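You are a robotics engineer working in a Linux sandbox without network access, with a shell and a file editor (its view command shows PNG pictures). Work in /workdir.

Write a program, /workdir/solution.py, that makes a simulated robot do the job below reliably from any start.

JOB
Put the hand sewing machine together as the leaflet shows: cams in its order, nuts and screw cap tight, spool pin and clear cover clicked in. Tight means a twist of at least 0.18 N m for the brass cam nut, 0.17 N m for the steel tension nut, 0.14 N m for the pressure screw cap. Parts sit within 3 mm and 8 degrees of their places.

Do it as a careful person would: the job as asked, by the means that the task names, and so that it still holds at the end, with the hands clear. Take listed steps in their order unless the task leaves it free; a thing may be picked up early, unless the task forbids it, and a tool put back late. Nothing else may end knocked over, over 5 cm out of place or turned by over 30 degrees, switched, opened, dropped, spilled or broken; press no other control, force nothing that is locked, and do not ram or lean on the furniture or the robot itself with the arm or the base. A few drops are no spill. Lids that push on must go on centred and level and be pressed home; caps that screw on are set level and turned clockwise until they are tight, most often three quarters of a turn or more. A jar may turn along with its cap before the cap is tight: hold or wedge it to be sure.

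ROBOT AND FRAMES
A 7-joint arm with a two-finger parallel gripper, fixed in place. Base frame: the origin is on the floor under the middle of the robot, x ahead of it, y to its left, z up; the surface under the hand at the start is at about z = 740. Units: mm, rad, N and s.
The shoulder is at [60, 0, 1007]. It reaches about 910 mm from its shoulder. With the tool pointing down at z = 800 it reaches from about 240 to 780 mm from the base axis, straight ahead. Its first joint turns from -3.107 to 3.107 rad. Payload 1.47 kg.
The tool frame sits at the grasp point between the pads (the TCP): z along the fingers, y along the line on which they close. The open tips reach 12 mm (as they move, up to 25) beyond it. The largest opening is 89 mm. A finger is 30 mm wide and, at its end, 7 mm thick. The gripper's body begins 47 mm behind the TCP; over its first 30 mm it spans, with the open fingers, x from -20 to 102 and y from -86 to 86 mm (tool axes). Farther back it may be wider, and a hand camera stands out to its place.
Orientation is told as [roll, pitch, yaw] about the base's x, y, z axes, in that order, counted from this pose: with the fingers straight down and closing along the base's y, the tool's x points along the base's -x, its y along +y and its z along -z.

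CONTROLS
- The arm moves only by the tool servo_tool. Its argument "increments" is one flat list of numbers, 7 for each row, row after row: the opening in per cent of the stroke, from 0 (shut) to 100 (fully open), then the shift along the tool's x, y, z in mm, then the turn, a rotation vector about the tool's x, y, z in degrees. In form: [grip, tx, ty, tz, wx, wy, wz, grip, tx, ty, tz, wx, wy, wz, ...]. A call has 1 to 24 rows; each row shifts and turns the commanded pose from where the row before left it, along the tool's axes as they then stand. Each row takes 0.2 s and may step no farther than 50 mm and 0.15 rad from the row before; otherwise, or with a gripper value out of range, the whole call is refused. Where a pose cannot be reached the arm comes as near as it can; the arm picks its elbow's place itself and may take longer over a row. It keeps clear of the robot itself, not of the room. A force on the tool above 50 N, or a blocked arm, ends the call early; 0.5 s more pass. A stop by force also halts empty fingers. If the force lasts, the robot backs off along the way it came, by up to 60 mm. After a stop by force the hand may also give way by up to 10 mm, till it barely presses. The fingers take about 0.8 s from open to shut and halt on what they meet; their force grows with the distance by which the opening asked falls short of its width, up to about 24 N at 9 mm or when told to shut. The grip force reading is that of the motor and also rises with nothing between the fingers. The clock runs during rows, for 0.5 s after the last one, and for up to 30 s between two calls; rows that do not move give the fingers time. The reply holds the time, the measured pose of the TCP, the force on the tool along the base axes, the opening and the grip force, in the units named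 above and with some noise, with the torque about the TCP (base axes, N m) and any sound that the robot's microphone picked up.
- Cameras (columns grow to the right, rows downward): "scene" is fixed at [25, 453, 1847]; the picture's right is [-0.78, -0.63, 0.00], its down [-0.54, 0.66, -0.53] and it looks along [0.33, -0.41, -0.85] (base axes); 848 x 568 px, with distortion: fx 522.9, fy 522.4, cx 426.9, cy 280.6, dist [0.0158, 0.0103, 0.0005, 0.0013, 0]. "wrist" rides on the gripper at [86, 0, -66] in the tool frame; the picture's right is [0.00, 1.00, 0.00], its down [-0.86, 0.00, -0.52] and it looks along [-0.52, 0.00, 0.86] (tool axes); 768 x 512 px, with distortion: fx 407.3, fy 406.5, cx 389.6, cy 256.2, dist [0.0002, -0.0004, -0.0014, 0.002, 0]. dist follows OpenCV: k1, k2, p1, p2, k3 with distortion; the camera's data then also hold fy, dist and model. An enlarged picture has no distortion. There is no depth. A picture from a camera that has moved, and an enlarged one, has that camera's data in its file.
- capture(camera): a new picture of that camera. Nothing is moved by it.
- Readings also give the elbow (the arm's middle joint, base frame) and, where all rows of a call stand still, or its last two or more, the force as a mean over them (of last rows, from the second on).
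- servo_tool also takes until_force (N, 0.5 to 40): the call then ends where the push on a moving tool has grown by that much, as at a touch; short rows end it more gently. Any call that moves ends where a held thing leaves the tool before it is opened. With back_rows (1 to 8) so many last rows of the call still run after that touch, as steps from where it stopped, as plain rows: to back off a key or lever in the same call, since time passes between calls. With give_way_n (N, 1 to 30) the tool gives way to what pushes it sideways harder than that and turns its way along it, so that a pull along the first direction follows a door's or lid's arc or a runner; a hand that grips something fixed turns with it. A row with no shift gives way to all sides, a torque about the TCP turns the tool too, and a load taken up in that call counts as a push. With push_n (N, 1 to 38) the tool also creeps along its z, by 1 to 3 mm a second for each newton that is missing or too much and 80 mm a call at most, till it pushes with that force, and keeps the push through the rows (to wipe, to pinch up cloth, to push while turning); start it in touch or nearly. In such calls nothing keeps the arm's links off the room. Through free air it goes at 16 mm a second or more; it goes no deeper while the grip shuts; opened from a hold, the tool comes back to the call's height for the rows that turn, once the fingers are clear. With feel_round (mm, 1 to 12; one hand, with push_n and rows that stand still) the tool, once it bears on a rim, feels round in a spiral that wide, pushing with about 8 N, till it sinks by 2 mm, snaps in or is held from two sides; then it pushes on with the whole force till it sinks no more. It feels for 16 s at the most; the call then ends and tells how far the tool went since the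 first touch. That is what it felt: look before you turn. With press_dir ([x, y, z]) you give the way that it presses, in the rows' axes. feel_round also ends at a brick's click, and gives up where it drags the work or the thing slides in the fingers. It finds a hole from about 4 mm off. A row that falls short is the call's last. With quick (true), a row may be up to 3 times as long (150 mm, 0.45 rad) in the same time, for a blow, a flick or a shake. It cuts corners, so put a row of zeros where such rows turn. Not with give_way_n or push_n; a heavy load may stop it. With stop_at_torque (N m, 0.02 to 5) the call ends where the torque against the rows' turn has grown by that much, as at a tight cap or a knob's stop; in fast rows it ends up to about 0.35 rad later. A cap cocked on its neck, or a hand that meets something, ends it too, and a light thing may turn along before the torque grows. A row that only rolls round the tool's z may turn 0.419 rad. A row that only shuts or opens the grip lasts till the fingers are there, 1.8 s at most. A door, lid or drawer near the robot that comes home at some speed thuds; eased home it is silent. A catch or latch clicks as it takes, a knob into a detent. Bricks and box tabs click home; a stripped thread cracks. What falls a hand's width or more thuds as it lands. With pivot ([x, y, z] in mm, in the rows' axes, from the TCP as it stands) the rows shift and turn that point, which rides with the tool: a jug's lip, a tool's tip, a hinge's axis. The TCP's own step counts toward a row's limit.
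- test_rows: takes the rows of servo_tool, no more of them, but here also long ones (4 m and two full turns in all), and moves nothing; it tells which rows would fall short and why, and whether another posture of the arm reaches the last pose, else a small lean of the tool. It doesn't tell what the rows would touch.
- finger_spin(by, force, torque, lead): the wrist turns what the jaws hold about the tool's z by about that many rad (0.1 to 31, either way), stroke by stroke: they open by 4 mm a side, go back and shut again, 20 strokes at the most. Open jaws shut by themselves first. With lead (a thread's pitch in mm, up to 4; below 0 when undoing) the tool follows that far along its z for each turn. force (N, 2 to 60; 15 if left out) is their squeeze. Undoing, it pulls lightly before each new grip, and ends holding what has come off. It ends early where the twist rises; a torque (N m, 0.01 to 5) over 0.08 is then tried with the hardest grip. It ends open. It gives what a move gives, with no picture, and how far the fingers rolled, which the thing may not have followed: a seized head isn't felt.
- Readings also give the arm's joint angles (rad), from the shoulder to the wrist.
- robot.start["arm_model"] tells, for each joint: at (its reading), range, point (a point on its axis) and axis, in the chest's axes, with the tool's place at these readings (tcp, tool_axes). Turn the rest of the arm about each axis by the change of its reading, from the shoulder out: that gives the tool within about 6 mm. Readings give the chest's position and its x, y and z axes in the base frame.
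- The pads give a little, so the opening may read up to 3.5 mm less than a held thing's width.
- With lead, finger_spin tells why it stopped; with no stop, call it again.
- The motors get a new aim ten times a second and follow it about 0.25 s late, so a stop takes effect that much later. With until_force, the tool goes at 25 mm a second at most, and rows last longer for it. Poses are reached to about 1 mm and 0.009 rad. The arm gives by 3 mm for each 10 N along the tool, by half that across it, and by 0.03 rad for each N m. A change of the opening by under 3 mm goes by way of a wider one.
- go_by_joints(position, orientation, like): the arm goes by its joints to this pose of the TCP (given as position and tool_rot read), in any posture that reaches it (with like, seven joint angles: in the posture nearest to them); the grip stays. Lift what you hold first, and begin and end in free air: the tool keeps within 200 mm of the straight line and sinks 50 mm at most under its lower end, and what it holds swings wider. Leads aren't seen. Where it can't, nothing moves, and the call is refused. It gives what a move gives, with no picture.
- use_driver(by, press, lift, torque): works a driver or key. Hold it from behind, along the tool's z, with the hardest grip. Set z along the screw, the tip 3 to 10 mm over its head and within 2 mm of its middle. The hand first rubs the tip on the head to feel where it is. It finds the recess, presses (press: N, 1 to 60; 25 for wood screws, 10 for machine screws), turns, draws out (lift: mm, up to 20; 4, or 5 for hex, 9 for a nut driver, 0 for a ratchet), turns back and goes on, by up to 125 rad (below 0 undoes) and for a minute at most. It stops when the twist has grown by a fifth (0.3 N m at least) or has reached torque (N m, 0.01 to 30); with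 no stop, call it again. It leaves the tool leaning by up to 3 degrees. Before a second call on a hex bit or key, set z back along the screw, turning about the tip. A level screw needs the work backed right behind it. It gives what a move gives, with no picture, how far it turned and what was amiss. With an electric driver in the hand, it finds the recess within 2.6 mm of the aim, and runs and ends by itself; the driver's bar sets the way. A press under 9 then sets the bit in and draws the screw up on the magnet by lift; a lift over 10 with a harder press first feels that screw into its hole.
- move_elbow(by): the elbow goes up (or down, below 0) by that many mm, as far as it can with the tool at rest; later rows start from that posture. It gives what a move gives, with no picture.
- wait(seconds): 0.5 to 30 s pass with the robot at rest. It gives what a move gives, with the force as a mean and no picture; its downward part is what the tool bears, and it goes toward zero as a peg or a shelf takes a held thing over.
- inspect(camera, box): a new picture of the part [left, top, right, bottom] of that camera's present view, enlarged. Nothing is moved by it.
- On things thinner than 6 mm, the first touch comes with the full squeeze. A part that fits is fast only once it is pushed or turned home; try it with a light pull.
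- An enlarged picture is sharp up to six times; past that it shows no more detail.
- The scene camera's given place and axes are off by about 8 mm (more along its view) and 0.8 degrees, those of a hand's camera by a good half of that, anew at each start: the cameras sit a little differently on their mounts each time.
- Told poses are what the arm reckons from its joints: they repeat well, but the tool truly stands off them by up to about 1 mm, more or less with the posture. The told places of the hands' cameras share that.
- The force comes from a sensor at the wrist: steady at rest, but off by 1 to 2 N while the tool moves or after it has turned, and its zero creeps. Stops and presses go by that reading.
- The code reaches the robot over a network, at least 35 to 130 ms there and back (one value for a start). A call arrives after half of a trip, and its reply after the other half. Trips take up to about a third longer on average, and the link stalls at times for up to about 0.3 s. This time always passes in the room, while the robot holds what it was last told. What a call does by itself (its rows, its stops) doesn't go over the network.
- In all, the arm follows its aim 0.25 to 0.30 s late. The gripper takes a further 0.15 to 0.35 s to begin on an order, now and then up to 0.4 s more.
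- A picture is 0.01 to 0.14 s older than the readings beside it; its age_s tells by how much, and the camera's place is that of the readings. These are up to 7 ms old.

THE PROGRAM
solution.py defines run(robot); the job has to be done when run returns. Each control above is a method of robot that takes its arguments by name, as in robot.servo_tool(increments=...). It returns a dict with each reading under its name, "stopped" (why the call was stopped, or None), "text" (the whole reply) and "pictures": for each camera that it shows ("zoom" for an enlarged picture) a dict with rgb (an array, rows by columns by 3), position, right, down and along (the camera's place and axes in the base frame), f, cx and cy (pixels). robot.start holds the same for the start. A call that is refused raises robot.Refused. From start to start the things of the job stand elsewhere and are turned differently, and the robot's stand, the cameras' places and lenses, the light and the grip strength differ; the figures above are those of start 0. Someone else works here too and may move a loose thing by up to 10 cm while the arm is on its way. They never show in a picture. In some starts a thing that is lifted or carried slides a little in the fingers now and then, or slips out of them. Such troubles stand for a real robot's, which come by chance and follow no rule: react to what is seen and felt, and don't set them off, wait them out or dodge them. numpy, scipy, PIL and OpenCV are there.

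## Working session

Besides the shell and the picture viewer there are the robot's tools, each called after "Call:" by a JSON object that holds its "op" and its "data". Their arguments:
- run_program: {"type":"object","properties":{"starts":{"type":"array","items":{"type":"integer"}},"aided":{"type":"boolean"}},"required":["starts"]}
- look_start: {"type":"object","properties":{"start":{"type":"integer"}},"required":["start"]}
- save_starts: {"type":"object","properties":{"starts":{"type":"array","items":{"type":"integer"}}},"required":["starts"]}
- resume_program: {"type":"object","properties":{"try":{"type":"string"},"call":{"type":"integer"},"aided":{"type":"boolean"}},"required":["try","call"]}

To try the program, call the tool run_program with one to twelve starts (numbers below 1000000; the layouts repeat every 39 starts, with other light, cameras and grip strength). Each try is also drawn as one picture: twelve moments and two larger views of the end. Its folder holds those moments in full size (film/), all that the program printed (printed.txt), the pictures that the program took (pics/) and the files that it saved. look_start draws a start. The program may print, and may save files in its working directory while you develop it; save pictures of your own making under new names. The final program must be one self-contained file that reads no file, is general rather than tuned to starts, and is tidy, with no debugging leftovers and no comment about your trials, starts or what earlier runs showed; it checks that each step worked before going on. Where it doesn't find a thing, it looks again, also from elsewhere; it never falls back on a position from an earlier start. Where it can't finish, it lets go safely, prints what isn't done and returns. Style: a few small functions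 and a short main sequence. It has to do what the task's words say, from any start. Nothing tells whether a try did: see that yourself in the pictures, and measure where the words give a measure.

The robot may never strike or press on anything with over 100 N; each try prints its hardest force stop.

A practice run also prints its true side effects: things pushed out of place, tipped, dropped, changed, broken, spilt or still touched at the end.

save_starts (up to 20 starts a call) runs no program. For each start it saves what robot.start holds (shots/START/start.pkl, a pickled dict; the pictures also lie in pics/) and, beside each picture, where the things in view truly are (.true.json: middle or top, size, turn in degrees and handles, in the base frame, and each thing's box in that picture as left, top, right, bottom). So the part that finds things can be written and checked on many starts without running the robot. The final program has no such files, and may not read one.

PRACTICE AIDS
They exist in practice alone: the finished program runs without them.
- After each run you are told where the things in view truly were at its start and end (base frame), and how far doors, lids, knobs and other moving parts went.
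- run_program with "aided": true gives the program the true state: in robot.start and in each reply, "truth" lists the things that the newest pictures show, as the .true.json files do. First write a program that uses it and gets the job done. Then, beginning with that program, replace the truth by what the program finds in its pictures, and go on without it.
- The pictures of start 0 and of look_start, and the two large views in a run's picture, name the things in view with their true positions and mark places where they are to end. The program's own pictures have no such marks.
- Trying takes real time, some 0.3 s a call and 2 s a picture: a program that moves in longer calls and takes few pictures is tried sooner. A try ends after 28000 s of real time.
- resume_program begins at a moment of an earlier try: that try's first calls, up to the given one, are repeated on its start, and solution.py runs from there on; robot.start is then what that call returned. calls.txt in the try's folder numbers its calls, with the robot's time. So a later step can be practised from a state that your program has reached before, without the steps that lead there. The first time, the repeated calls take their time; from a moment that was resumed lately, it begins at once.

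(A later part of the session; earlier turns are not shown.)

```bash
cd /workdir; wc -l src/*; ls runs | tail -20; grep -n -E "PLAN|DRAG|SCRUT|FAILED|=== STEP|CHANGES|STOCK|astray|END" runs/035_start23/log.txt | head -100
```

```text
  408 src/a_base.py
   97 src/b_machine.py
   43 src/c_table.py
  205 src/d_parts.py
  237 src/e_bench.py
  158 src/f_plan.py
  115 src/g_skills.py
  187 src/h_job.py
 1450 total
030_start7
031_start7
032_start7
033_start7
034_start11
034_start12
034_start14
034_start15
034_start17
034_start18
034_start19
034_start21
035_start1
035_start16
035_start22
035_start23
035_start25
035_start26
035_start3
035_start8
130: 178.7 #139 STOCK [('blue cam', [-347.0, -39.0]), ('green cam', [-334.0, -102.0]), ('red cam', [-202.0, -210.0]), ('white cam', [-430.0, -3.0]), ('yellow cam', [-448.0, -123.0]), ('bobbin case', [-270.0, -126.0]), ('bobbin', [-20.0, -184.0]), ('cover plate', [-72.0, 261.0]), ('brass cam nut', [301.0, 91.0]), ('clear cover', [495.0, 64.0]), ('tension disc', [331.0, -94.0]), ('tension disc', [331.0, -158.0]), ('spring cup', [-415.0, -184.0]), ('screw cap', [-226.0, -58.0]), ('steel tension nut', [251.0, -217.0]), ('spool pin', [416.0, 98.0]), ('spool felt', [331.0, -30.0]), ('thread spool', [370.0, 95.0]), ('crank handle', [391.0, -158.0])]
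131: 178.7 #139 === STEP bobbin case real 242
132: 178.7 #139 PLAN bobbin case [-269.9 -125.8    9. ] zaxis 1.0 h 0.08 lean 0.20 -> h 1.26 lean 0.20 foot [ 2.   0.  32.9] cpu 1.4
153: 203.9 #156 === STEP bobbin real 276
154: 203.9 #156 PLAN bobbin [ -19.9 -184.    -0. ] zaxis 1.0 h -0.02 lean 0.20 -> h 1.26 lean 0.20 foot [ 1.4  0.  32. ] cpu 1.6
166: 224.2 #166 FAILED the bobbin is not in the fingers
169: 226.8 #168      astray [-3.7  0.1  0.6] deg 0.2
202: 273.6 #210 CHANGES [[-107.0, -145.0, 0.0], [-29.0, -229.0, 0.0], [-210.0, 329.0, 0.0], [332.0, -229.0, 0.0], [-323.0, 329.0, 0.0]]
212: 286.7 #222 SCRUT 31 bobbin [0 7 4] [-107.3 -144.1   10.3] slope 90 sup 0.71 [([-107.0, -144.0, 10.0], 90)] cpu 1.6
213: 286.7 #222 PLAN bobbin [-110.2 -139.5   10.3] zaxis -0.0 None cpu 0.4
214: 286.7 #222 PLAN bobbin [-110.2 -139.5   10.3] zaxis -0.0 h 0.19 lean -0.00 -> h 0.19 lean -0.00 foot [ 7.   0.  20.1] cpu 0.1
215: 286.7 #222 PLAN bobbin [-308.   51.    9.] zaxis 1.0 h -0.00 lean 0.29 -> h 1.28 lean 0.29 foot [13.   0.  31.9] cpu 1.4
216: 286.7 #222 PLAN bobbin [-18. 171.   0.] zaxis 1.0 h -0.00 lean 0.29 -> h 1.28 lean 0.29 foot [13.   0.  31.9] cpu 1.3
217: 286.7 #222 PLAN bobbin [-118.  171.    0.] zaxis 1.0 h 0.00 lean 0.29 -> h 1.28 lean 0.29 foot [13.   0.  31.9] cpu 1.2
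218: 286.7 #222 PLAN bobbin [ 532. -149.    0.] zaxis 1.0 h 0.00 lean 0.29 -> h 1.28 lean 0.29 foot [13.   0.  31.9] cpu 1.1
219: 286.7 #222 PLAN bobbin [-110.2 -139.5   10.3] zaxis -0.0 h 0.19 lean -0.00 -> h -1.57 lean -0.00 foot [ 7.   0.  20.1] cpu 0.1
241: 346.2 #242 PLAN bobbin [-303.5   53.2   19.3] zaxis -0.0 None cpu 0.4
242: 346.2 #242 PLAN bobbin [-303.5   53.2   19.3] zaxis -0.0 h -1.57 lean -0.00 -> h -1.57 lean -0.00 foot [ 7.   0.  20.1] cpu 0.2
243: 346.2 #242 PLAN bobbin [-18. 171.   0.] zaxis 1.0 h -0.00 lean 0.29 -> h 1.28 lean 0.29 foot [13.   0.  31.9] cpu 1.4
244: 346.2 #242 PLAN bobbin [-118.  171.    0.] zaxis 1.0 h 0.00 lean 0.29 -> h 1.28 lean 0.29 foot [13.   0.  31.9] cpu 1.3
245: 346.2 #242 PLAN bobbin [ 532. -149.    0.] zaxis 1.0 h 0.00 lean 0.29 -> h 1.28 lean 0.29 foot [13.   0.  31.9] cpu 1.2
246: 346.2 #242 PLAN bobbin [392.  21.   9.] zaxis 1.0 h 0.00 lean 0.29 -> h 1.28 lean 0.29 foot [13.   0.  31.9] cpu 1.6
247: 346.2 #242 PLAN bobbin [-303.5   53.2   19.3] zaxis -0.0 h -1.57 lean -0.00 -> h -1.57 lean -0.00 foot [ 7.   0.  20.1] cpu 0.2
270: 409.7 #263 PLAN bobbin [-13.1 170.9  10.3] zaxis -0.0 None cpu 0.3
271: 409.7 #263 PLAN bobbin [-13.1 170.9  10.3] zaxis -0.0 h -1.57 lean -0.00 -> h -1.57 lean -0.00 foot [ 7.   0.  20.1] cpu 0.1
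272: 409.7 #263 PLAN bobbin [-308.   51.    9.] zaxis 1.0 h -0.00 lean 0.29 -> h 1.28 lean 0.29 foot [13.   0.  31.9] cpu 1.2
273: 409.7 #263 PLAN bobbin [ 62. 171.   0.] zaxis 1.0 h 0.00 lean 0.29 -> h 1.28 lean 0.29 foot [13.   0.  31.9] cpu 1.4
274: 409.7 #263 PLAN bobbin [-118.  171.    0.] zaxis 1.0 h 0.00 lean 0.29 -> h 1.28 lean 0.29 foot [13.   0.  31.9] cpu 1.2
275: 409.7 #263 PLAN bobbin [ 532. -149.    0.] zaxis 1.0 h 0.00 lean 0.29 -> h 1.28 lean 0.29 foot [13.   0.  31.9] cpu 1.0
276: 409.7 #263 PLAN bobbin [-13.1 170.9  10.3] zaxis -0.0 h -1.57 lean -0.00 -> h -1.57 lean -0.00 foot [ 7.   0.  20.1] cpu 0.1
299: 468.1 #284 PLAN bobbin [-303.9   54.2   19.3] zaxis -0.0 None cpu 0.3
300: 468.1 #284 PLAN bobbin [-303.9   54.2   19.3] zaxis -0.0 h -1.57 lean -0.00 -> h -1.57 lean -0.00 foot [ 7.   0.  20.1] cpu 0.1
301: 468.1 #284 PLAN bobbin [-18. 171.   0.] zaxis 1.0 h -0.00 lean 0.29 -> h 1.28 lean 0.29 foot [13.   0.  31.9] cpu 1.1
302: 468.1 #284 PLAN bobbin [-118.  171.    0.] zaxis 1.0 h 0.00 lean 0.29 -> h 1.28 lean 0.29 foot [13.   0.  31.9] cpu 1.1
303: 468.1 #284 PLAN bobbin [ 532. -149.    0.] zaxis 1.0 h 0.00 lean 0.29 -> h 1.28 lean 0.29 foot [13.   0.  31.9] cpu 1.0
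304: 468.1 #284 PLAN bobbin [392.  21.   9.] zaxis 1.0 h 0.00 lean 0.29 -> h 1.28 lean 0.29 foot [13.   0.  31.9] cpu 1.3
305: 468.1 #284 PLAN bobbin [-303.9   54.2   19.3] zaxis -0.0 h -1.57 lean -0.00 -> h -1.57 lean -0.00 foot [ 7.   0.  20.1] cpu 0.1
328: 524.2 #305 PLAN bobbin [-13.6 170.3  10.3] zaxis -0.0 None cpu 0.4
329: 524.2 #305 PLAN bobbin [-13.6 170.3  10.3] zaxis -0.0 h -1.58 lean -0.00 -> h -1.58 lean -0.00 foot [ 7.   0.  20.1] cpu 0.1
330: 524.2 #305 PLAN bobbin [-308.   51.    9.] zaxis 1.0 h -0.00 lean 0.29 -> h 1.28 lean 0.29 foot [13.   0.  31.9] cpu 1.3
331: 524.2 #305 PLAN bobbin [ 62. 171.   0.] zaxis 1.0 h 0.00 lean 0.29 -> h 1.28 lean 0.29 foot [13.   0.  31.9] cpu 1.4
332: 524.2 #305 PLAN bobbin [-118.  171.    0.] zaxis 1.0 h 0.00 lean 0.29 -> h 1.28 lean 0.29 foot [13.   0.  31.9] cpu 1.3
333: 524.2 #305 PLAN bobbin [ 532. -149.    0.] zaxis 1.0 h 0.00 lean 0.29 -> h 1.28 lean 0.29 foot [13.   0.  31.9] cpu 1.1
334: 524.2 #305 PLAN bobbin [-13.6 170.3  10.3] zaxis -0.0 h -1.58 lean -0.00 -> h -1.57 lean -0.00 foot [ 7.   0.  20.1] cpu 0.1
357: 584.3 #326 PLAN bobbin [-305.    53.3   19.3] zaxis -0.0 None cpu 0.3
358: 584.3 #326 PLAN bobbin [-305.    53.3   19.3] zaxis -0.0 h -1.57 lean -0.00 -> h -1.57 lean -0.00 foot [ 7.   0.  20.1] cpu 0.1
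359: 584.3 #326 PLAN bobbin [-18. 171.   0.] zaxis 1.0 h -0.00 lean 0.29 -> h 1.28 lean 0.29 foot [13.   0.  31.9] cpu 1.3
360: 584.3 #326 PLAN bobbin [-118.  171.    0.] zaxis 1.0 h 0.00 lean 0.29 -> h 1.28 lean 0.29 foot [13.   0.  31.9] cpu 1.2
361: 584.3 #326 PLAN bobbin [ 532. -149.    0.] zaxis 1.0 h 0.00 lean 0.29 -> h 1.28 lean 0.29 foot [13.   0.  31.9] cpu 1.1
362: 584.3 #326 PLAN bobbin [392.  21.   9.] zaxis 1.0 h 0.00 lean 0.29 -> h 1.28 lean 0.29 foot [13.   0.  31.9] cpu 1.4
363: 584.3 #326 PLAN bobbin [-305.    53.3   19.3] zaxis -0.0 h -1.57 lean -0.00 -> h -1.57 lean -0.00 foot [ 7.   0.  20.1] cpu 0.1
388: 644.4 #349 PLAN bobbin [-13.9 170.8  10.3] zaxis -0.0 None cpu 0.3
389: 644.4 #349 PLAN bobbin [-13.9 170.8  10.3] zaxis -0.0 h -1.57 lean -0.00 -> h -1.57 lean -0.00 foot [ 7.   0.  20.1] cpu 0.1
390: 644.4 #349 PLAN bobbin [-308.   51.    9.] zaxis 1.0 h -0.00 lean 0.29 -> h 1.28 lean 0.29 foot [13.   0.  31.9] cpu 1.1
391: 644.4 #349 PLAN bobbin [ 62. 171.   0.] zaxis 1.0 h 0.00 lean 0.29 -> h 1.28 lean 0.29 foot [13.   0.  31.9] cpu 1.2
392: 644.4 #349 PLAN bobbin [-118.  171.    0.] zaxis 1.0 h 0.00 lean 0.29 -> h 1.28 lean 0.29 foot [13.   0.  31.9] cpu 1.1
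393: 644.4 #349 PLAN bobbin [ 532. -149.    0.] zaxis 1.0 h 0.00 lean 0.29 -> h 1.28 lean 0.29 foot [13.   0.  31.9] cpu 0.9
394: 644.4 #349 PLAN bobbin [-13.9 170.8  10.3] zaxis -0.0 h -1.57 lean -0.00 -> h -1.57 lean -0.00 foot [ 7.   0.  20.1] cpu 0.1
417: 698.4 #370 PLAN bobbin [-303.2   53.7   19.3] zaxis -0.0 None cpu 0.3
418: 698.4 #370 PLAN bobbin [-303.2   53.7   19.3] zaxis -0.0 h -1.57 lean -0.00 -> h -1.57 lean -0.00 foot [ 7.   0.  20.1] cpu 0.1
419: 698.4 #370 PLAN bobbin [-18. 171.   0.] zaxis 1.0 h -0.00 lean 0.29 -> h 1.28 lean 0.29 foot [13.   0.  31.9] cpu 1.1
420: 698.4 #370 PLAN bobbin [-118.  171.    0.] zaxis 1.0 h 0.00 lean 0.29 -> h 1.28 lean 0.29 foot [13.   0.  31.9] cpu 1.0
421: 698.4 #370 PLAN bobbin [ 532. -149.    0.] zaxis 1.0 h 0.00 lean 0.29 -> h 1.28 lean 0.29 foot [13.   0.  31.9] cpu 0.9
422: 698.4 #370 PLAN bobbin [392.  21.   9.] zaxis 1.0 h 0.00 lean 0.29 -> h 1.28 lean 0.29 foot [13.   0.  31.9] cpu 1.3
423: 698.4 #370 PLAN bobbin [-303.2   53.7   19.3] zaxis -0.0 h -1.57 lean -0.00 -> h -1.57 lean -0.00 foot [ 7.   0.  20.1] cpu 0.1
439: 745.1 #384 END real 949 ['blue cam', 'green cam', 'red cam', 'white cam', 'yellow cam', 'bobbin', 'cover plate', 'brass cam nut', 'clear cover', 'tension disc', 'tension disc', 'spring cup', 'screw cap', 'steel tension nut', 'spool pin', 'spool felt', 'thread spool', 'crank handle']
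```

```bash
cd /workdir; cat src/h_job.py
```

```text
# ---------------------------------------------------------------- fitting the parts
# A seat has the frame that its part is to have, and these lengths along that frame's axis: `mouth`, where the part's
# foot meets the post or hole, and `slack`, how far short of its place the part may be let go.

Seat = namedtuple('Seat', 'kind frame mouth slack fasten')
ATTEMPTS = 9                        # at each step
TIGHT, AMPLE = 0.19, 0.31           # N m: more than any nut needs, and about the most that the fingers give


def lift_of(arm, part, seat):
    """How far the held part is short of its seat."""
    return seat.frame.into(arm.tool.out(part.hold.origin))[2]


def thread_on(arm, part, seat, feel):
    """Slide a part on to its post or into its hole, feeling that far round where it catches; True if it went."""
    inward, lift = -seat.frame.axes[:, 2], np.inf
    while lift_of(arm, part, seat) < lift - 2:
        arm.advance(inward * (lift_of(arm, part, seat) - seat.slack + 5), 6)
        lift = lift_of(arm, part, seat)
        if holding(arm, part.kind) and lift > seat.slack and not arm.snapped:
            arm.press(inward, 8, feel_round=feel)
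        check_hold(arm, part)
        if lift_of(arm, part, seat) <= seat.slack or arm.snapped:
            return arm.snapped or np.hypot(*seat.frame.into(arm.tool.out(part.hold.origin))[:2]) < 2 + feel
    return False


def click(arm, part, seat):
    """Press a part home till it is heard to snap in."""
    for force in (18, 28):
        if not arm.snapped:
            arm.press(-UP, force)
    return arm.snapped


def twist(arm):
    """Turn a seated nut on in short steps with the full grip; returns the most that it withstood once at rest."""
    zero, most = arm.reply['wrist_torque'][2], 0.0
    arm.grip(0)
    for _ in range(16):
        arm.roll(arm.heading - 0.1, 0.05)
        most = max(most, arm.reply['wrist_torque'][2] - zero)
        if most > AMPLE:
            break
    return most


def tighten(arm, part, seat):
    """Run a nut down in light strokes, and tighten it with the full grip."""
    kind, ahead, lift = part.kind, azimuth(seat.frame.origin), max(lift_of(arm, part, seat), 0)
    for _ in range(26):
        arm.grip(kind.width + 6)
        arm.move(seat.frame.out(0, 0, lift + kind.grip[0] + 1 + fingertip(kind.width)), lean=0)
        arm.roll(ahead + 1.9, 0.41)
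        arm.grip(kind.width - 5.5)
        if not holding(arm, kind):
            break
        if not arm.roll(ahead - 1.5, 0.41, stop_at_torque=0.11):
            arm.grip(0)
            if not arm.roll(arm.heading - 0.8, 0.05, stop_at_torque=0.18):
                arm.grip(kind.width + 6)
                arm.roll(ahead + 0.8, 0.41)
                if twist(arm) > TIGHT:
                    return True
        lift = max(lift - (ahead + 1.9 - arm.heading) / (2 * np.pi), 0)
    return False


def seats(bench):
    """The leaflet's steps, in their order."""
    steps = [(CASE, (*WELL, 39), 54.7, 14.5, None), (BOBBIN, (*WELL, 42), 55, 12.5, None), (PLATE, (*WELL, 54.7), BED, 2, None)]
    steps += [(kind, (SHAFT, 0, 225 + 8 * k), 277, 3, None) for k, kind in enumerate(bench.cams)]
    steps += [(BRASS_NUT, (SHAFT, 0, 265), 277, 7.5, tighten), (COVER, (SHAFT, 0, 225), 277, 4, click),
              (DISC, (TENSION, 0, 226), 262, 8, None), (DISC, (TENSION, 0, 231), 262, 7.5, None),
              (CUP, (TENSION, 0, 235), 262, 3, None), (CAP, (STUD, 0, 225.5), 237, 6, tighten),
              (STEEL_NUT, (TENSION, 0, 251), 262, 7.5, tighten), (PIN, (PIN_HOLE, 0, 214), 225, 4.5, click),
              (FELT, (PIN_HOLE, 0, 225), 291, 14, None), (SPOOL, (PIN_HOLE, 0, 230), 291, 4, None)]
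    upright = [Seat(kind, bench.machine.nudged(place, np.zeros(3)), top - place[2], *rest) for kind, place, top, *rest in steps]
    return upright + [Seat(HANDLE, bench.machine.nudged([197.5, -58, 140.7], [0, QUARTER, 0]), 51, 2, None)]


def on_post(seat, frame):
    """How far short of its seat a part is that sits on its post or in its hole; None if it is elsewhere."""
    x, y, lift = seat.frame.into(frame.origin)
    in_line = np.hypot(x, y) < 4 and frame.axes[:, 2] @ seat.frame.axes[:, 2] > 0.9
    return lift if in_line and -min(0.7 * seat.kind.height, 4) < lift < seat.mouth else None


def look_on_post(bench, seat, view=None):
    """The best fit of a part on its post, and its support."""
    kind, frame = seat.kind, seat.frame
    view = view or bench.peer(frame.out(0, 0, (seat.mouth + kind.height) / 2), 10 + kind.radius + (seat.mouth + kind.height) / 3)
    frame, support = bench.vet(kind, view, *locate(kind, view, frame, frame, (1.9, 1.9, seat.mouth, 0, 0, kind.period / 2)))
    return frame, support * (on_post(seat, frame) is not None)


def search(bench, part, seat):
    """Fits of a missing part: on its post, where it last lay, where the table has changed, and at the other guesses."""
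    kind = part.kind
    frame, support = look_on_post(bench, seat)
    yield frame, support * (support > CLEAR or part.fast)
    yield bench.examine(kind, part.guesses[0])
    for place, lookouts in bench.changes(kind):
        yield bench.scrutinise(kind, place, lookouts)
    for frame in part.guesses[-7:]:
        yield bench.examine(kind, frame)


def grasp_for(bench, part, seat):
    """A grasp that takes a part to its seat, or None after moving the part to where it is easier to grasp."""
    kind, goal = part.kind, seat.frame.moved(max(seat.slack - 4, 1) * seat.frame.axes[:, 2])
    grasp = plan(bench, part, part.frame, goal, kind.period)
    stopover = not grasp and plan_stopover(bench, part, goal)
    if stopover:
        take(bench, part, stopover)
        put_down(bench, part, stopover.goal)
    elif not grasp:
        drag(bench, part)
    return grasp


def install(bench, part, seat, grasp):
    """Take a part, fit it, let it go, and look where it is."""
    arm, kind, outward = bench.arm, part.kind, seat.frame.axes[:, 2]
    take(bench, part, grasp)
    goal, lift = Frame(seat.frame.origin, grasp.goal.axes), on_post(seat, part.guesses[0])
    for feel in (3, 4, 6):
        if lift is None or feel > 3:
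            present(bench, part, goal.moved((seat.mouth + 9) * outward), outward)
        else:
            arm.steer(*pose_for(goal.moved((lift + 2 * bool(kind.period)) * outward), part.hold), until_force=10)
        if thread_on(arm, part, seat, feel):
            break
        arm.advance((seat.mouth + 17 - lift_of(arm, part, seat)) * outward, 15)
    else:
        raise Failed(f'the {kind.name} does not go on')
    part.fast = bool(seat.fasten and seat.fasten(arm, part, seat))
    release(arm, part)
    arm.move(within_reach(arm.point + 60 * UP, arm.heading, arm.lean))
    view = arm.look_at(kind.middle(seat.frame), 25 + kind.radius + kind.height / 3)
    part.frame = best_of([look_on_post(bench, seat, view)])


def in_place(part, seat):
    """Whether a part shows at its seat. Heights on top of the machine are measured less exactly than those on its bed."""
    lift, period = on_post(seat, part.frame), part.kind.period
    leeway = 4 if seat.frame.origin[2] > TABLE + 200 else 2.8
    askew = period and abs(wrap(part.frame.yaw - seat.frame.yaw, period))
    return lift is not None and lift < leeway and askew < 0.1 and (part.fast or not seat.fasten)


def do_step(bench, seat):
    """Work at one step of the leaflet until its part is seen to be in place."""
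    part = next(part for part in bench.loose if part.kind is seat.kind)
    bench.arm.heard = ''
    for _ in range(ATTEMPTS):
        try:
            part.frame = part.frame or best_of(search(bench, part, seat), SURE + 0.1 * len(part.shunned))
            if not part.frame:
                raise Failed(f'the {part.kind.name} was not found')
            if in_place(part, seat):
                bench.loose.remove(part)
                bench.fixed += part.kind.bulk(seat.frame)[:1]
                return True
            grasp = grasp_for(bench, part, seat)
            if grasp:
                install(bench, part, seat, grasp)
        except Failed as trouble:
            print(f'trying again: {trouble}')
            let_go(bench, part)
    return False


def run(robot):
    arm = Arm(robot)
    try:
        bench = Bench(arm)
        steps = seats(bench)
        while steps and do_step(bench, steps[0]):
            steps.pop(0)
        print('not fitted: ' + ', '.join(seat.kind.name for seat in steps) if steps else 'the machine is put together')
    except (Failed, robot.Refused) as trouble:
        print(f'the machine is not put together: {trouble}')
    arm.rise()
```

```bash
cd /workdir; cat src/g_skills.py src/f_plan.py
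```

```text
# ---------------------------------------------------------------- handling a part

def holding(arm, kind):
    return -4 - 4 * (kind in CAMS) < arm.width - kind.width < 2 and arm.opening < arm.width


def check_hold(arm, part):
    if not holding(arm, part.kind):
        raise Failed(f'the {part.kind.name} is not in the fingers')


def sight(bench, part, grasp):
    """Hover over a part, and measure it from close by."""
    arm, kind, (point, heading, lean) = bench.arm, part.kind, pose_for(grasp.start, grasp.hold)
    arm.rise()
    arm.opening = kind.width + GAP
    if not arm.travel(point + 85 * UP, heading, lean):
        raise Failed(f'the arm did not get to the {kind.name}')
    spread = (10, 10, 0, 0, 0, 0.15 * bool(kind.period or not grasp.start.upright))
    frame, support = bench.refit(kind, arm.look_at(kind.middle(grasp.start), 22 + kind.size), grasp.start, spread)
    if support < LIKELY:
        raise Failed(f'the {kind.name} is not where it was seen')
    return frame


def take(bench, part, grasp):
    """Close the fingers on a part."""
    arm, kind = bench.arm, part.kind
    part.guesses.insert(0, part.frame)
    part.shunned.append(pose_for(grasp.start, grasp.hold)[1])
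    frame = sight(bench, part, grasp)
    point, heading, lean = pose_for(frame, grasp.hold)
    above = frame.out(kind.edges[:, 0])[:, 2].max() + 12 + fingertip(kind.width) * np.cos(lean) + 15 * abs(np.sin(lean))
    if arm.steer([*point[:2], above], heading, lean, until_force=8):
        arm.advance((point[2] - arm.tool.origin[2]) * UP, 5)
    if arm.tool.origin[2] > point[2] + min(2 + kind.height / 8, 5):
        raise Failed(f'the way to the {kind.name} is blocked')
    arm.grip(0)
    check_hold(arm, part)
    part.hold, part.frame = Frame(arm.tool.into(frame.origin) * [1, 0, 1], grasp.hold.axes), None
    part.guesses[0] = frame
    part.shunned.pop()


def feel_hold(arm, part):
    """Measure the hold anew, since a part may slide in the fingers. Too little shows of the pin for that."""
    kind, expected = part.kind, arm.tool.chain(part.hold)
    if kind is PIN:
        return
    pivot = Frame(expected.out(0, 0, kind.grip[1]), turn(arm.heading))
    view = arm.look_at(expected.out(0, 0, min(kind.height / 2, 25)), 40)
    slide = 5 + 0.3 * (kind.height if expected.upright else kind.width)
    frame, support = locate(kind, view, expected, pivot, (4, 0.9, slide, 0, 0.22, 0.15 * bool(kind.period or not expected.upright)))
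    if support > LIKELY:
        part.hold = arm.tool.relate(frame)


def present(bench, part, goal, way):
    """Carry a part to `goal`, which lies in free air, arriving against the direction `way`."""
    arm, pose = bench.arm, pose_for(goal.moved(8 * way), part.hold)
    poses = route(bench, part, (arm.point, arm.heading, arm.lean), pose)
    arrived = arm.travel(*pose) if poses is None else arm.follow(poses[1:])
    if arrived and holding(arm, part.kind):
        feel_hold(arm, part)
        arrived = arm.steer(*pose_for(goal, part.hold))
    check_hold(arm, part)
    if not arrived:
        raise Failed(f'the {part.kind.name} could not be carried there')


def release(arm, part):
    arm.grip(max(arm.width, part.kind.width) + GAP - 1)
    arm.move(arm.point + 24 * UP, step=12)
    part.hold = None


def put_down(bench, part, frame):
    """Set a held part down gently at a frame."""
    present(bench, part, frame.moved(18 * UP), UP)
    bench.arm.advance(-22 * UP, 3)
    release(bench.arm, part)
    part.guesses.insert(0, frame)


def drag(bench, part):
    """Draw a part that cannot be grasped where it lies to a better place."""
    arm, frame, part.frame = bench.arm, part.frame, None
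    part.guesses.insert(0, frame)
    way = plan_drag(bench, part, frame)
    if not way:
        raise Failed(f'the {part.kind.name} cannot be grasped')
    poses, (start, *angles) = way[0], way[0][0]
    arm.rise()
    arm.opening = 0
    if arm.travel(start + 25 * UP, *angles) and arm.steer(start + 8 * UP, *angles, until_force=8):
        arm.advance(-12 * UP, 4)
        pressed = arm.point - 2 * UP - start
        arm.follow([(point + pressed, *angles) for point, *angles in poses], step=4, until_force=20)
        arm.move(arm.point + 20 * UP, step=7)
        part.guesses[0] = way[1]


def let_go(bench, part):
    """Put back what is still held, and take the hand away."""
    arm = bench.arm
    if part.hold and holding(arm, part.kind):
        try:
            put_down(bench, part, part.guesses[0])
        except Failed:
            arm.advance(-400 * UP * holding(arm, part.kind), 3)
    release(arm, part)
    arm.rise()
    part.frame = None


# ---------------------------------------------------------------- choosing grasps and routes

Grasp = namedtuple('Grasp', 'start hold goal')  # the part's frame where it lies, within the tool's, and where it is to go
GAP = 7.0                           # the fingers open this much wider than a part
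WRIST = 2.6                         # the hand turns this far either way
LEAN = 1.05                         # and leans this far
NOTCH = QUARTER / 9
LINKS = np.array([(0, -38, 36), (0, 0, 36), (0, 45, 36), (40, 48, 34), (80, 35, 36), (125, 12, 42), (170, 0, 47), (250, 0, 48),
                  (250, 60, 48)])   # spheres that cover the forearm: how far behind the wrist joint, how far right, radius


def fingertip(opening):
    """How far the fingertips reach beyond the tool's origin."""
    return np.sqrt(55 ** 2 - (opening / 2 - 8.5) ** 2) - 29.8


def hand(opening):
    """Spheres that cover the hand, as rows of centre and radius in the tool frame."""
    tip, y = fingertip(opening), opening / 2
    half = [(x, y + 3.5, tip - z, 3.5) for x in (-11.5, -4, 4, 11.5) for z in (3.5, 13)]
    half += [(x, y + 7.5, tip - z, 7.5) for x in (-8, 8) for z in (27, 40)]
    half += [(0, y + 26, tip - 62, 18), (0, 40, -67, 20), (0, 12, -67, 20), (0, 25, -110, 38), (82, 6, -74, 22),
             (55, 0, -100, 20), (-40, 15, -132, 30), (0, 0, -180, 50), (0, 0, -250, 56)]
    return np.concatenate([half, np.multiply(half, [1, -1, 1, 1])])


def clearance(blocks, spheres, points, heading, lean, reserve=0):
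    """The room between each block and the arm with the tool at each point; far below zero where the arm cannot do it."""
    axes, (wrist, forearm, _) = attitude(heading, lean), skeleton(points, heading, lean)
    right = unit(np.cross(axes[:, 2], points - wrist))
    links = wrist[:, None] - LINKS[:, :1] * forearm[:, None] + LINKS[:, 1:2] * right[:, None]
    centres = np.concatenate([points[:, None] + spheres[:, :3] @ axes.T, links], 1)
    room = np.min([block.distance(centres) - np.r_[spheres[:, 3], LINKS[:, 2]] for block in blocks], 2)
    span = np.linalg.norm(wrist - SHOULDER, axis=1)
    return np.where((SHORTEST < span) & (span < LONGEST - reserve) & (np.abs(heading - azimuth(wrist)) < WRIST), room, -99)


def pose_for(frame, hold):
    """The tool's pose that has a held part at `frame`."""
    heading, lean = bearing(frame.axes @ hold.axes.T, azimuth(frame.origin))
    return frame.origin - attitude(heading, lean) @ hold.origin, heading, lean


def options(bench, kind, frame, pitch, feet, shunned=()):
    """For each notch round a part that is held at a pitch to its axis: the room of each foot, and the awkwardness."""
    foot = kind.foot(frame)         # the fingertips may come closer to what the part rests on
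    near = [block._replace(height=block.height - 2 * (abs(block.frame.origin[2] + block.height - foot[2]) < 1.5))
            for block in bench.obstacles() + bench.floors() if block.distance(foot + 100 * UP) < 300]
    room, cost, spheres = np.full((36, len(feet)), -99.0), np.zeros((36, 1)), hand(kind.width + GAP)
    square_to_it = kind is not PLATE and frame.slope < 0.1 and bench.in_recess(frame.origin)
    for notch in range(0, 36, 9 if square_to_it else 1):
        axes = frame.axes @ attitude(notch * NOTCH, pitch)
        heading, lean = bearing(axes, azimuth(frame.origin))
        if abs(lean) < LEAN and abs(axes[2, 1]) < 0.09:
            room[notch] = clearance(near, spheres, frame.origin - feet @ axes.T, heading, lean, 10).min(0)
            cost[notch] = 0.1 * (heading - azimuth(frame.origin)) ** 2 + 2 * sum(abs(wrap(heading - h)) < 0.5 for h in shunned)
    return room, cost


def plan(bench, part, start, goal, period=0.0):
    """The best grasp that takes a part from the frame `start` to `goal`, turned to within `period` of it, or None."""
    kind, best = part.kind, (-np.inf, None)
    starts = [start] + [start.nudged([0, 0, kind.height], [0, np.pi, 0])] * (kind is HANDLE)
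    depths = (0, kind.grip[1] - kind.grip[0]) if start.axes[2, 2] > 0.7 else (3, 3 + kind.radius / 5)
    shifts, depths = np.array(list(product([0, -4, 4, -8, 8, -11, 11], np.linspace(*depths, 4)))).T
    allowed = (np.arange(36)[:, None, None] - np.arange(36)[:, None]) % max(round(period / NOTCH), 1) == 0
    ways = []
    for pitch, k in product(np.arange(-32, 32) * np.pi / 32, range(len(starts))):
        leans = np.abs(abs(pitch) - np.array([starts[k].slope, goal.slope]))
        ways.append((2 * leans.sum() + 0.1 * np.ptp(leans), pitch, k))
    for price, pitch, k in sorted(ways):
        if best[0] > 5.5 - price or price > 4 * LEAN:
            break
        feet = np.c_[shifts, 0 * shifts, fingertip(kind.width) - depths] - kind.grip[1] * attitude(0, pitch)[2]
        first_room, first_cost = options(bench, kind, starts[k], pitch, feet, part.shunned)
        last_room, last_cost = options(bench, kind, goal, pitch, feet)
        room = np.minimum(first_room[:, None], last_room + 2)
        merit = np.minimum(room, 4.5) + np.clip(room - 4.5, 0, 10) / 50 + depths / (depths.max() + 1) - 0.08 * np.abs(shifts)
        merit = np.where(allowed & (room > 1), merit - first_cost[:, None] - last_cost - price, -np.inf)
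        first, last, foot = np.unravel_index(merit.argmax(), merit.shape)
        if merit.max() > best[0]:
            best = (merit.max(), Grasp(starts[k], Frame(feet[foot], attitude(first * NOTCH, pitch).T),
                                       Frame(goal.origin, goal.axes @ turn((last - first) * NOTCH))))
    return best[1]


def plan_stopover(bench, part, goal):
    """A grasp that takes a part to a roomy place, if possible so that it can go on to `goal` from there; or None."""
    kind = part.kind
    if not plan(bench, part, part.frame, part.frame):
        return None
    frames = [kind.resting(place, azimuth(place) + askew, rest)
              for rest, place in product([*kind.rests, part.frame.slope], bench.free_spots())
              for askew in ([QUARTER, -QUARTER, np.pi] if np.sin(rest) > 0.2 else [0])]
    handy = (frame for frame in frames if plan(bench, part, frame, goal, kind.period))
    return next(filter(None, (plan(bench, part, part.frame, frame) for frame in chain(handy, frames))), None)


def touching(blocks, path):
    """The roomiest poses that keep an edge of the shut fingertips on each point of a path; None if the arm has no room."""
    best = (-np.inf, None)
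    for askew, side in product(np.arange(-15, 16) / 6, (-1, 1)):
        heading, leans = azimuth(path[0]) + askew, side * np.arange(0, 0.8, 0.025)
        points = [path - attitude(heading, lean) @ [15 * side, 0, fingertip(0)] for lean in leans]
        room = np.array([clearance(blocks, hand(0), at, heading, lean, 3).min(0) for at, lean in zip(points, leans)])
        merit = np.where(room > 0, np.minimum(room, 8) - 4 * np.abs(leans)[:, None] - 0.2 * askew ** 2, -np.inf)
        if merit.max(0).min() > best[0]:
            best = (merit.max(0).min(), [(points[k][n], heading, leans[k]) for n, k in enumerate(merit.argmax(0))])
    return best[1]


def plan_drag(bench, part, frame):
    """Poses that draw a part by its top to where it can be grasped, and its frame there; None if there are none."""
    blocks, points = bench.obstacles(), frame.out(part.kind.surface)
    tops = points[points[:, 2] > points[:, 2].max() - 1.5]
    top = 0.2 * tops.mean(0) + 0.8 * tops[np.linalg.norm(tops - SHOULDER, axis=1).argmin()]
    for length, angle in product((50, 90), sorted(np.arange(-6, 6) * np.pi / 6, key=abs)):
        shifts = -np.linspace(0, length, 7)[:, None] * turn(azimuth(top) + angle)[:, 0]
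        room = np.min([block.distance(points[::5] + shifts[:, None]) for block in blocks], (0, 2))
        drawn = frame.moved(shifts[-1])
        if room.min() > min(room[0], 3) - 1 and box(bench.machine, *BENCH, 999).distance(top + shifts[-1]) < -30:
            poses = plan(bench, part, drawn, drawn) and touching(blocks, top + shifts)
            if poses:
                return poses, drawn
    return None


def profile(blocks, spheres, corners):
    """The lowest safe poses along straight lines through `corners`, closer together near the ends; None if there are none."""
    marks = np.r_[0, np.cumsum(np.linalg.norm(np.diff(corners, axis=0) * [1, 1, 0, 130, 130], axis=1) + 1e-6)]
    ways = marks[-1] * (1 - np.cos(np.linspace(0, np.pi, int(marks[-1] / 32) + 2))) / 2
    poses = np.transpose([np.interp(ways, marks, values) for values in corners.T])
    levels = corners[-1, 2] + 15 * np.arange((corners[:, 2].min() - corners[-1, 2]) // 15, (TRAVEL + 40 - corners[-1, 2]) / 15)
    first, last = (clearance(blocks, spheres, pose[None, :3], *pose[3:]) for pose in corners[[0, -1]])
    free = np.array([(clearance(blocks, spheres, grid(*pose[:2, None], 0)[0] + levels[:, None] * UP, *pose[3:])
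                      > np.clip(np.minimum(first + 0.4 * way, last + 0.4 * (marks[-1] - way)) - 1, 1, 20)).all(0)
                     for way, pose in zip(ways, poses)])
    lowest = np.pad(free.argmax(1), 1, 'edge')
    lowest = np.max([lowest[:-2], lowest[1:-1], lowest[2:]], 0)
    lowest = np.minimum(np.maximum.accumulate(lowest), np.maximum.accumulate(lowest[::-1])[::-1])
    poses[:, 2] = np.maximum(levels[lowest], np.where(ways < 20, corners[0, 2] + 20, 0))
    return np.r_[corners[:1], poses, corners[-1:]] if free[np.arange(len(free)), lowest].all() else None


def route(bench, part, start, end):
    """Poses that carry a part from one pose to another, lifting it no more than is needed; None if there are none."""
    load = part.hold.out(np.r_[part.kind.edges[::9, 0], [[0, 0, 0]]])
    spheres = np.r_[hand(part.kind.width), np.c_[load, 0 * load[:, 0]]]
    blocks = [block for block in bench.obstacles() if block.height != TRAY_RIM] + [box(bench.machine, *BENCH, TRAY_RIM)]
    blocks += [block._replace(height=block.height - 12, rounding=block.rounding + 100) for other in bench.loose
               if other.frame and other.kind.height > 20 for block in other.kind.bulk(other.frame)]  # it may have been moved
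    start, end = np.r_[start], np.r_[end]
    detours = [[end + np.r_[bench.machine.axes @ turn(k * np.pi / 4) @ [160, 0, 0], (start - end)[3:] / 4]] for k in range(8)]
    routes = [profile(blocks, spheres, np.array([start, *via, end])) for via in [[], *detours]]
    return min((poses for poses in routes if poses is not None), default=None,
               key=lambda poses: np.linalg.norm(np.diff(poses[:, :3], axis=0), axis=1) @ (poses[1:, 2] - TABLE))
```

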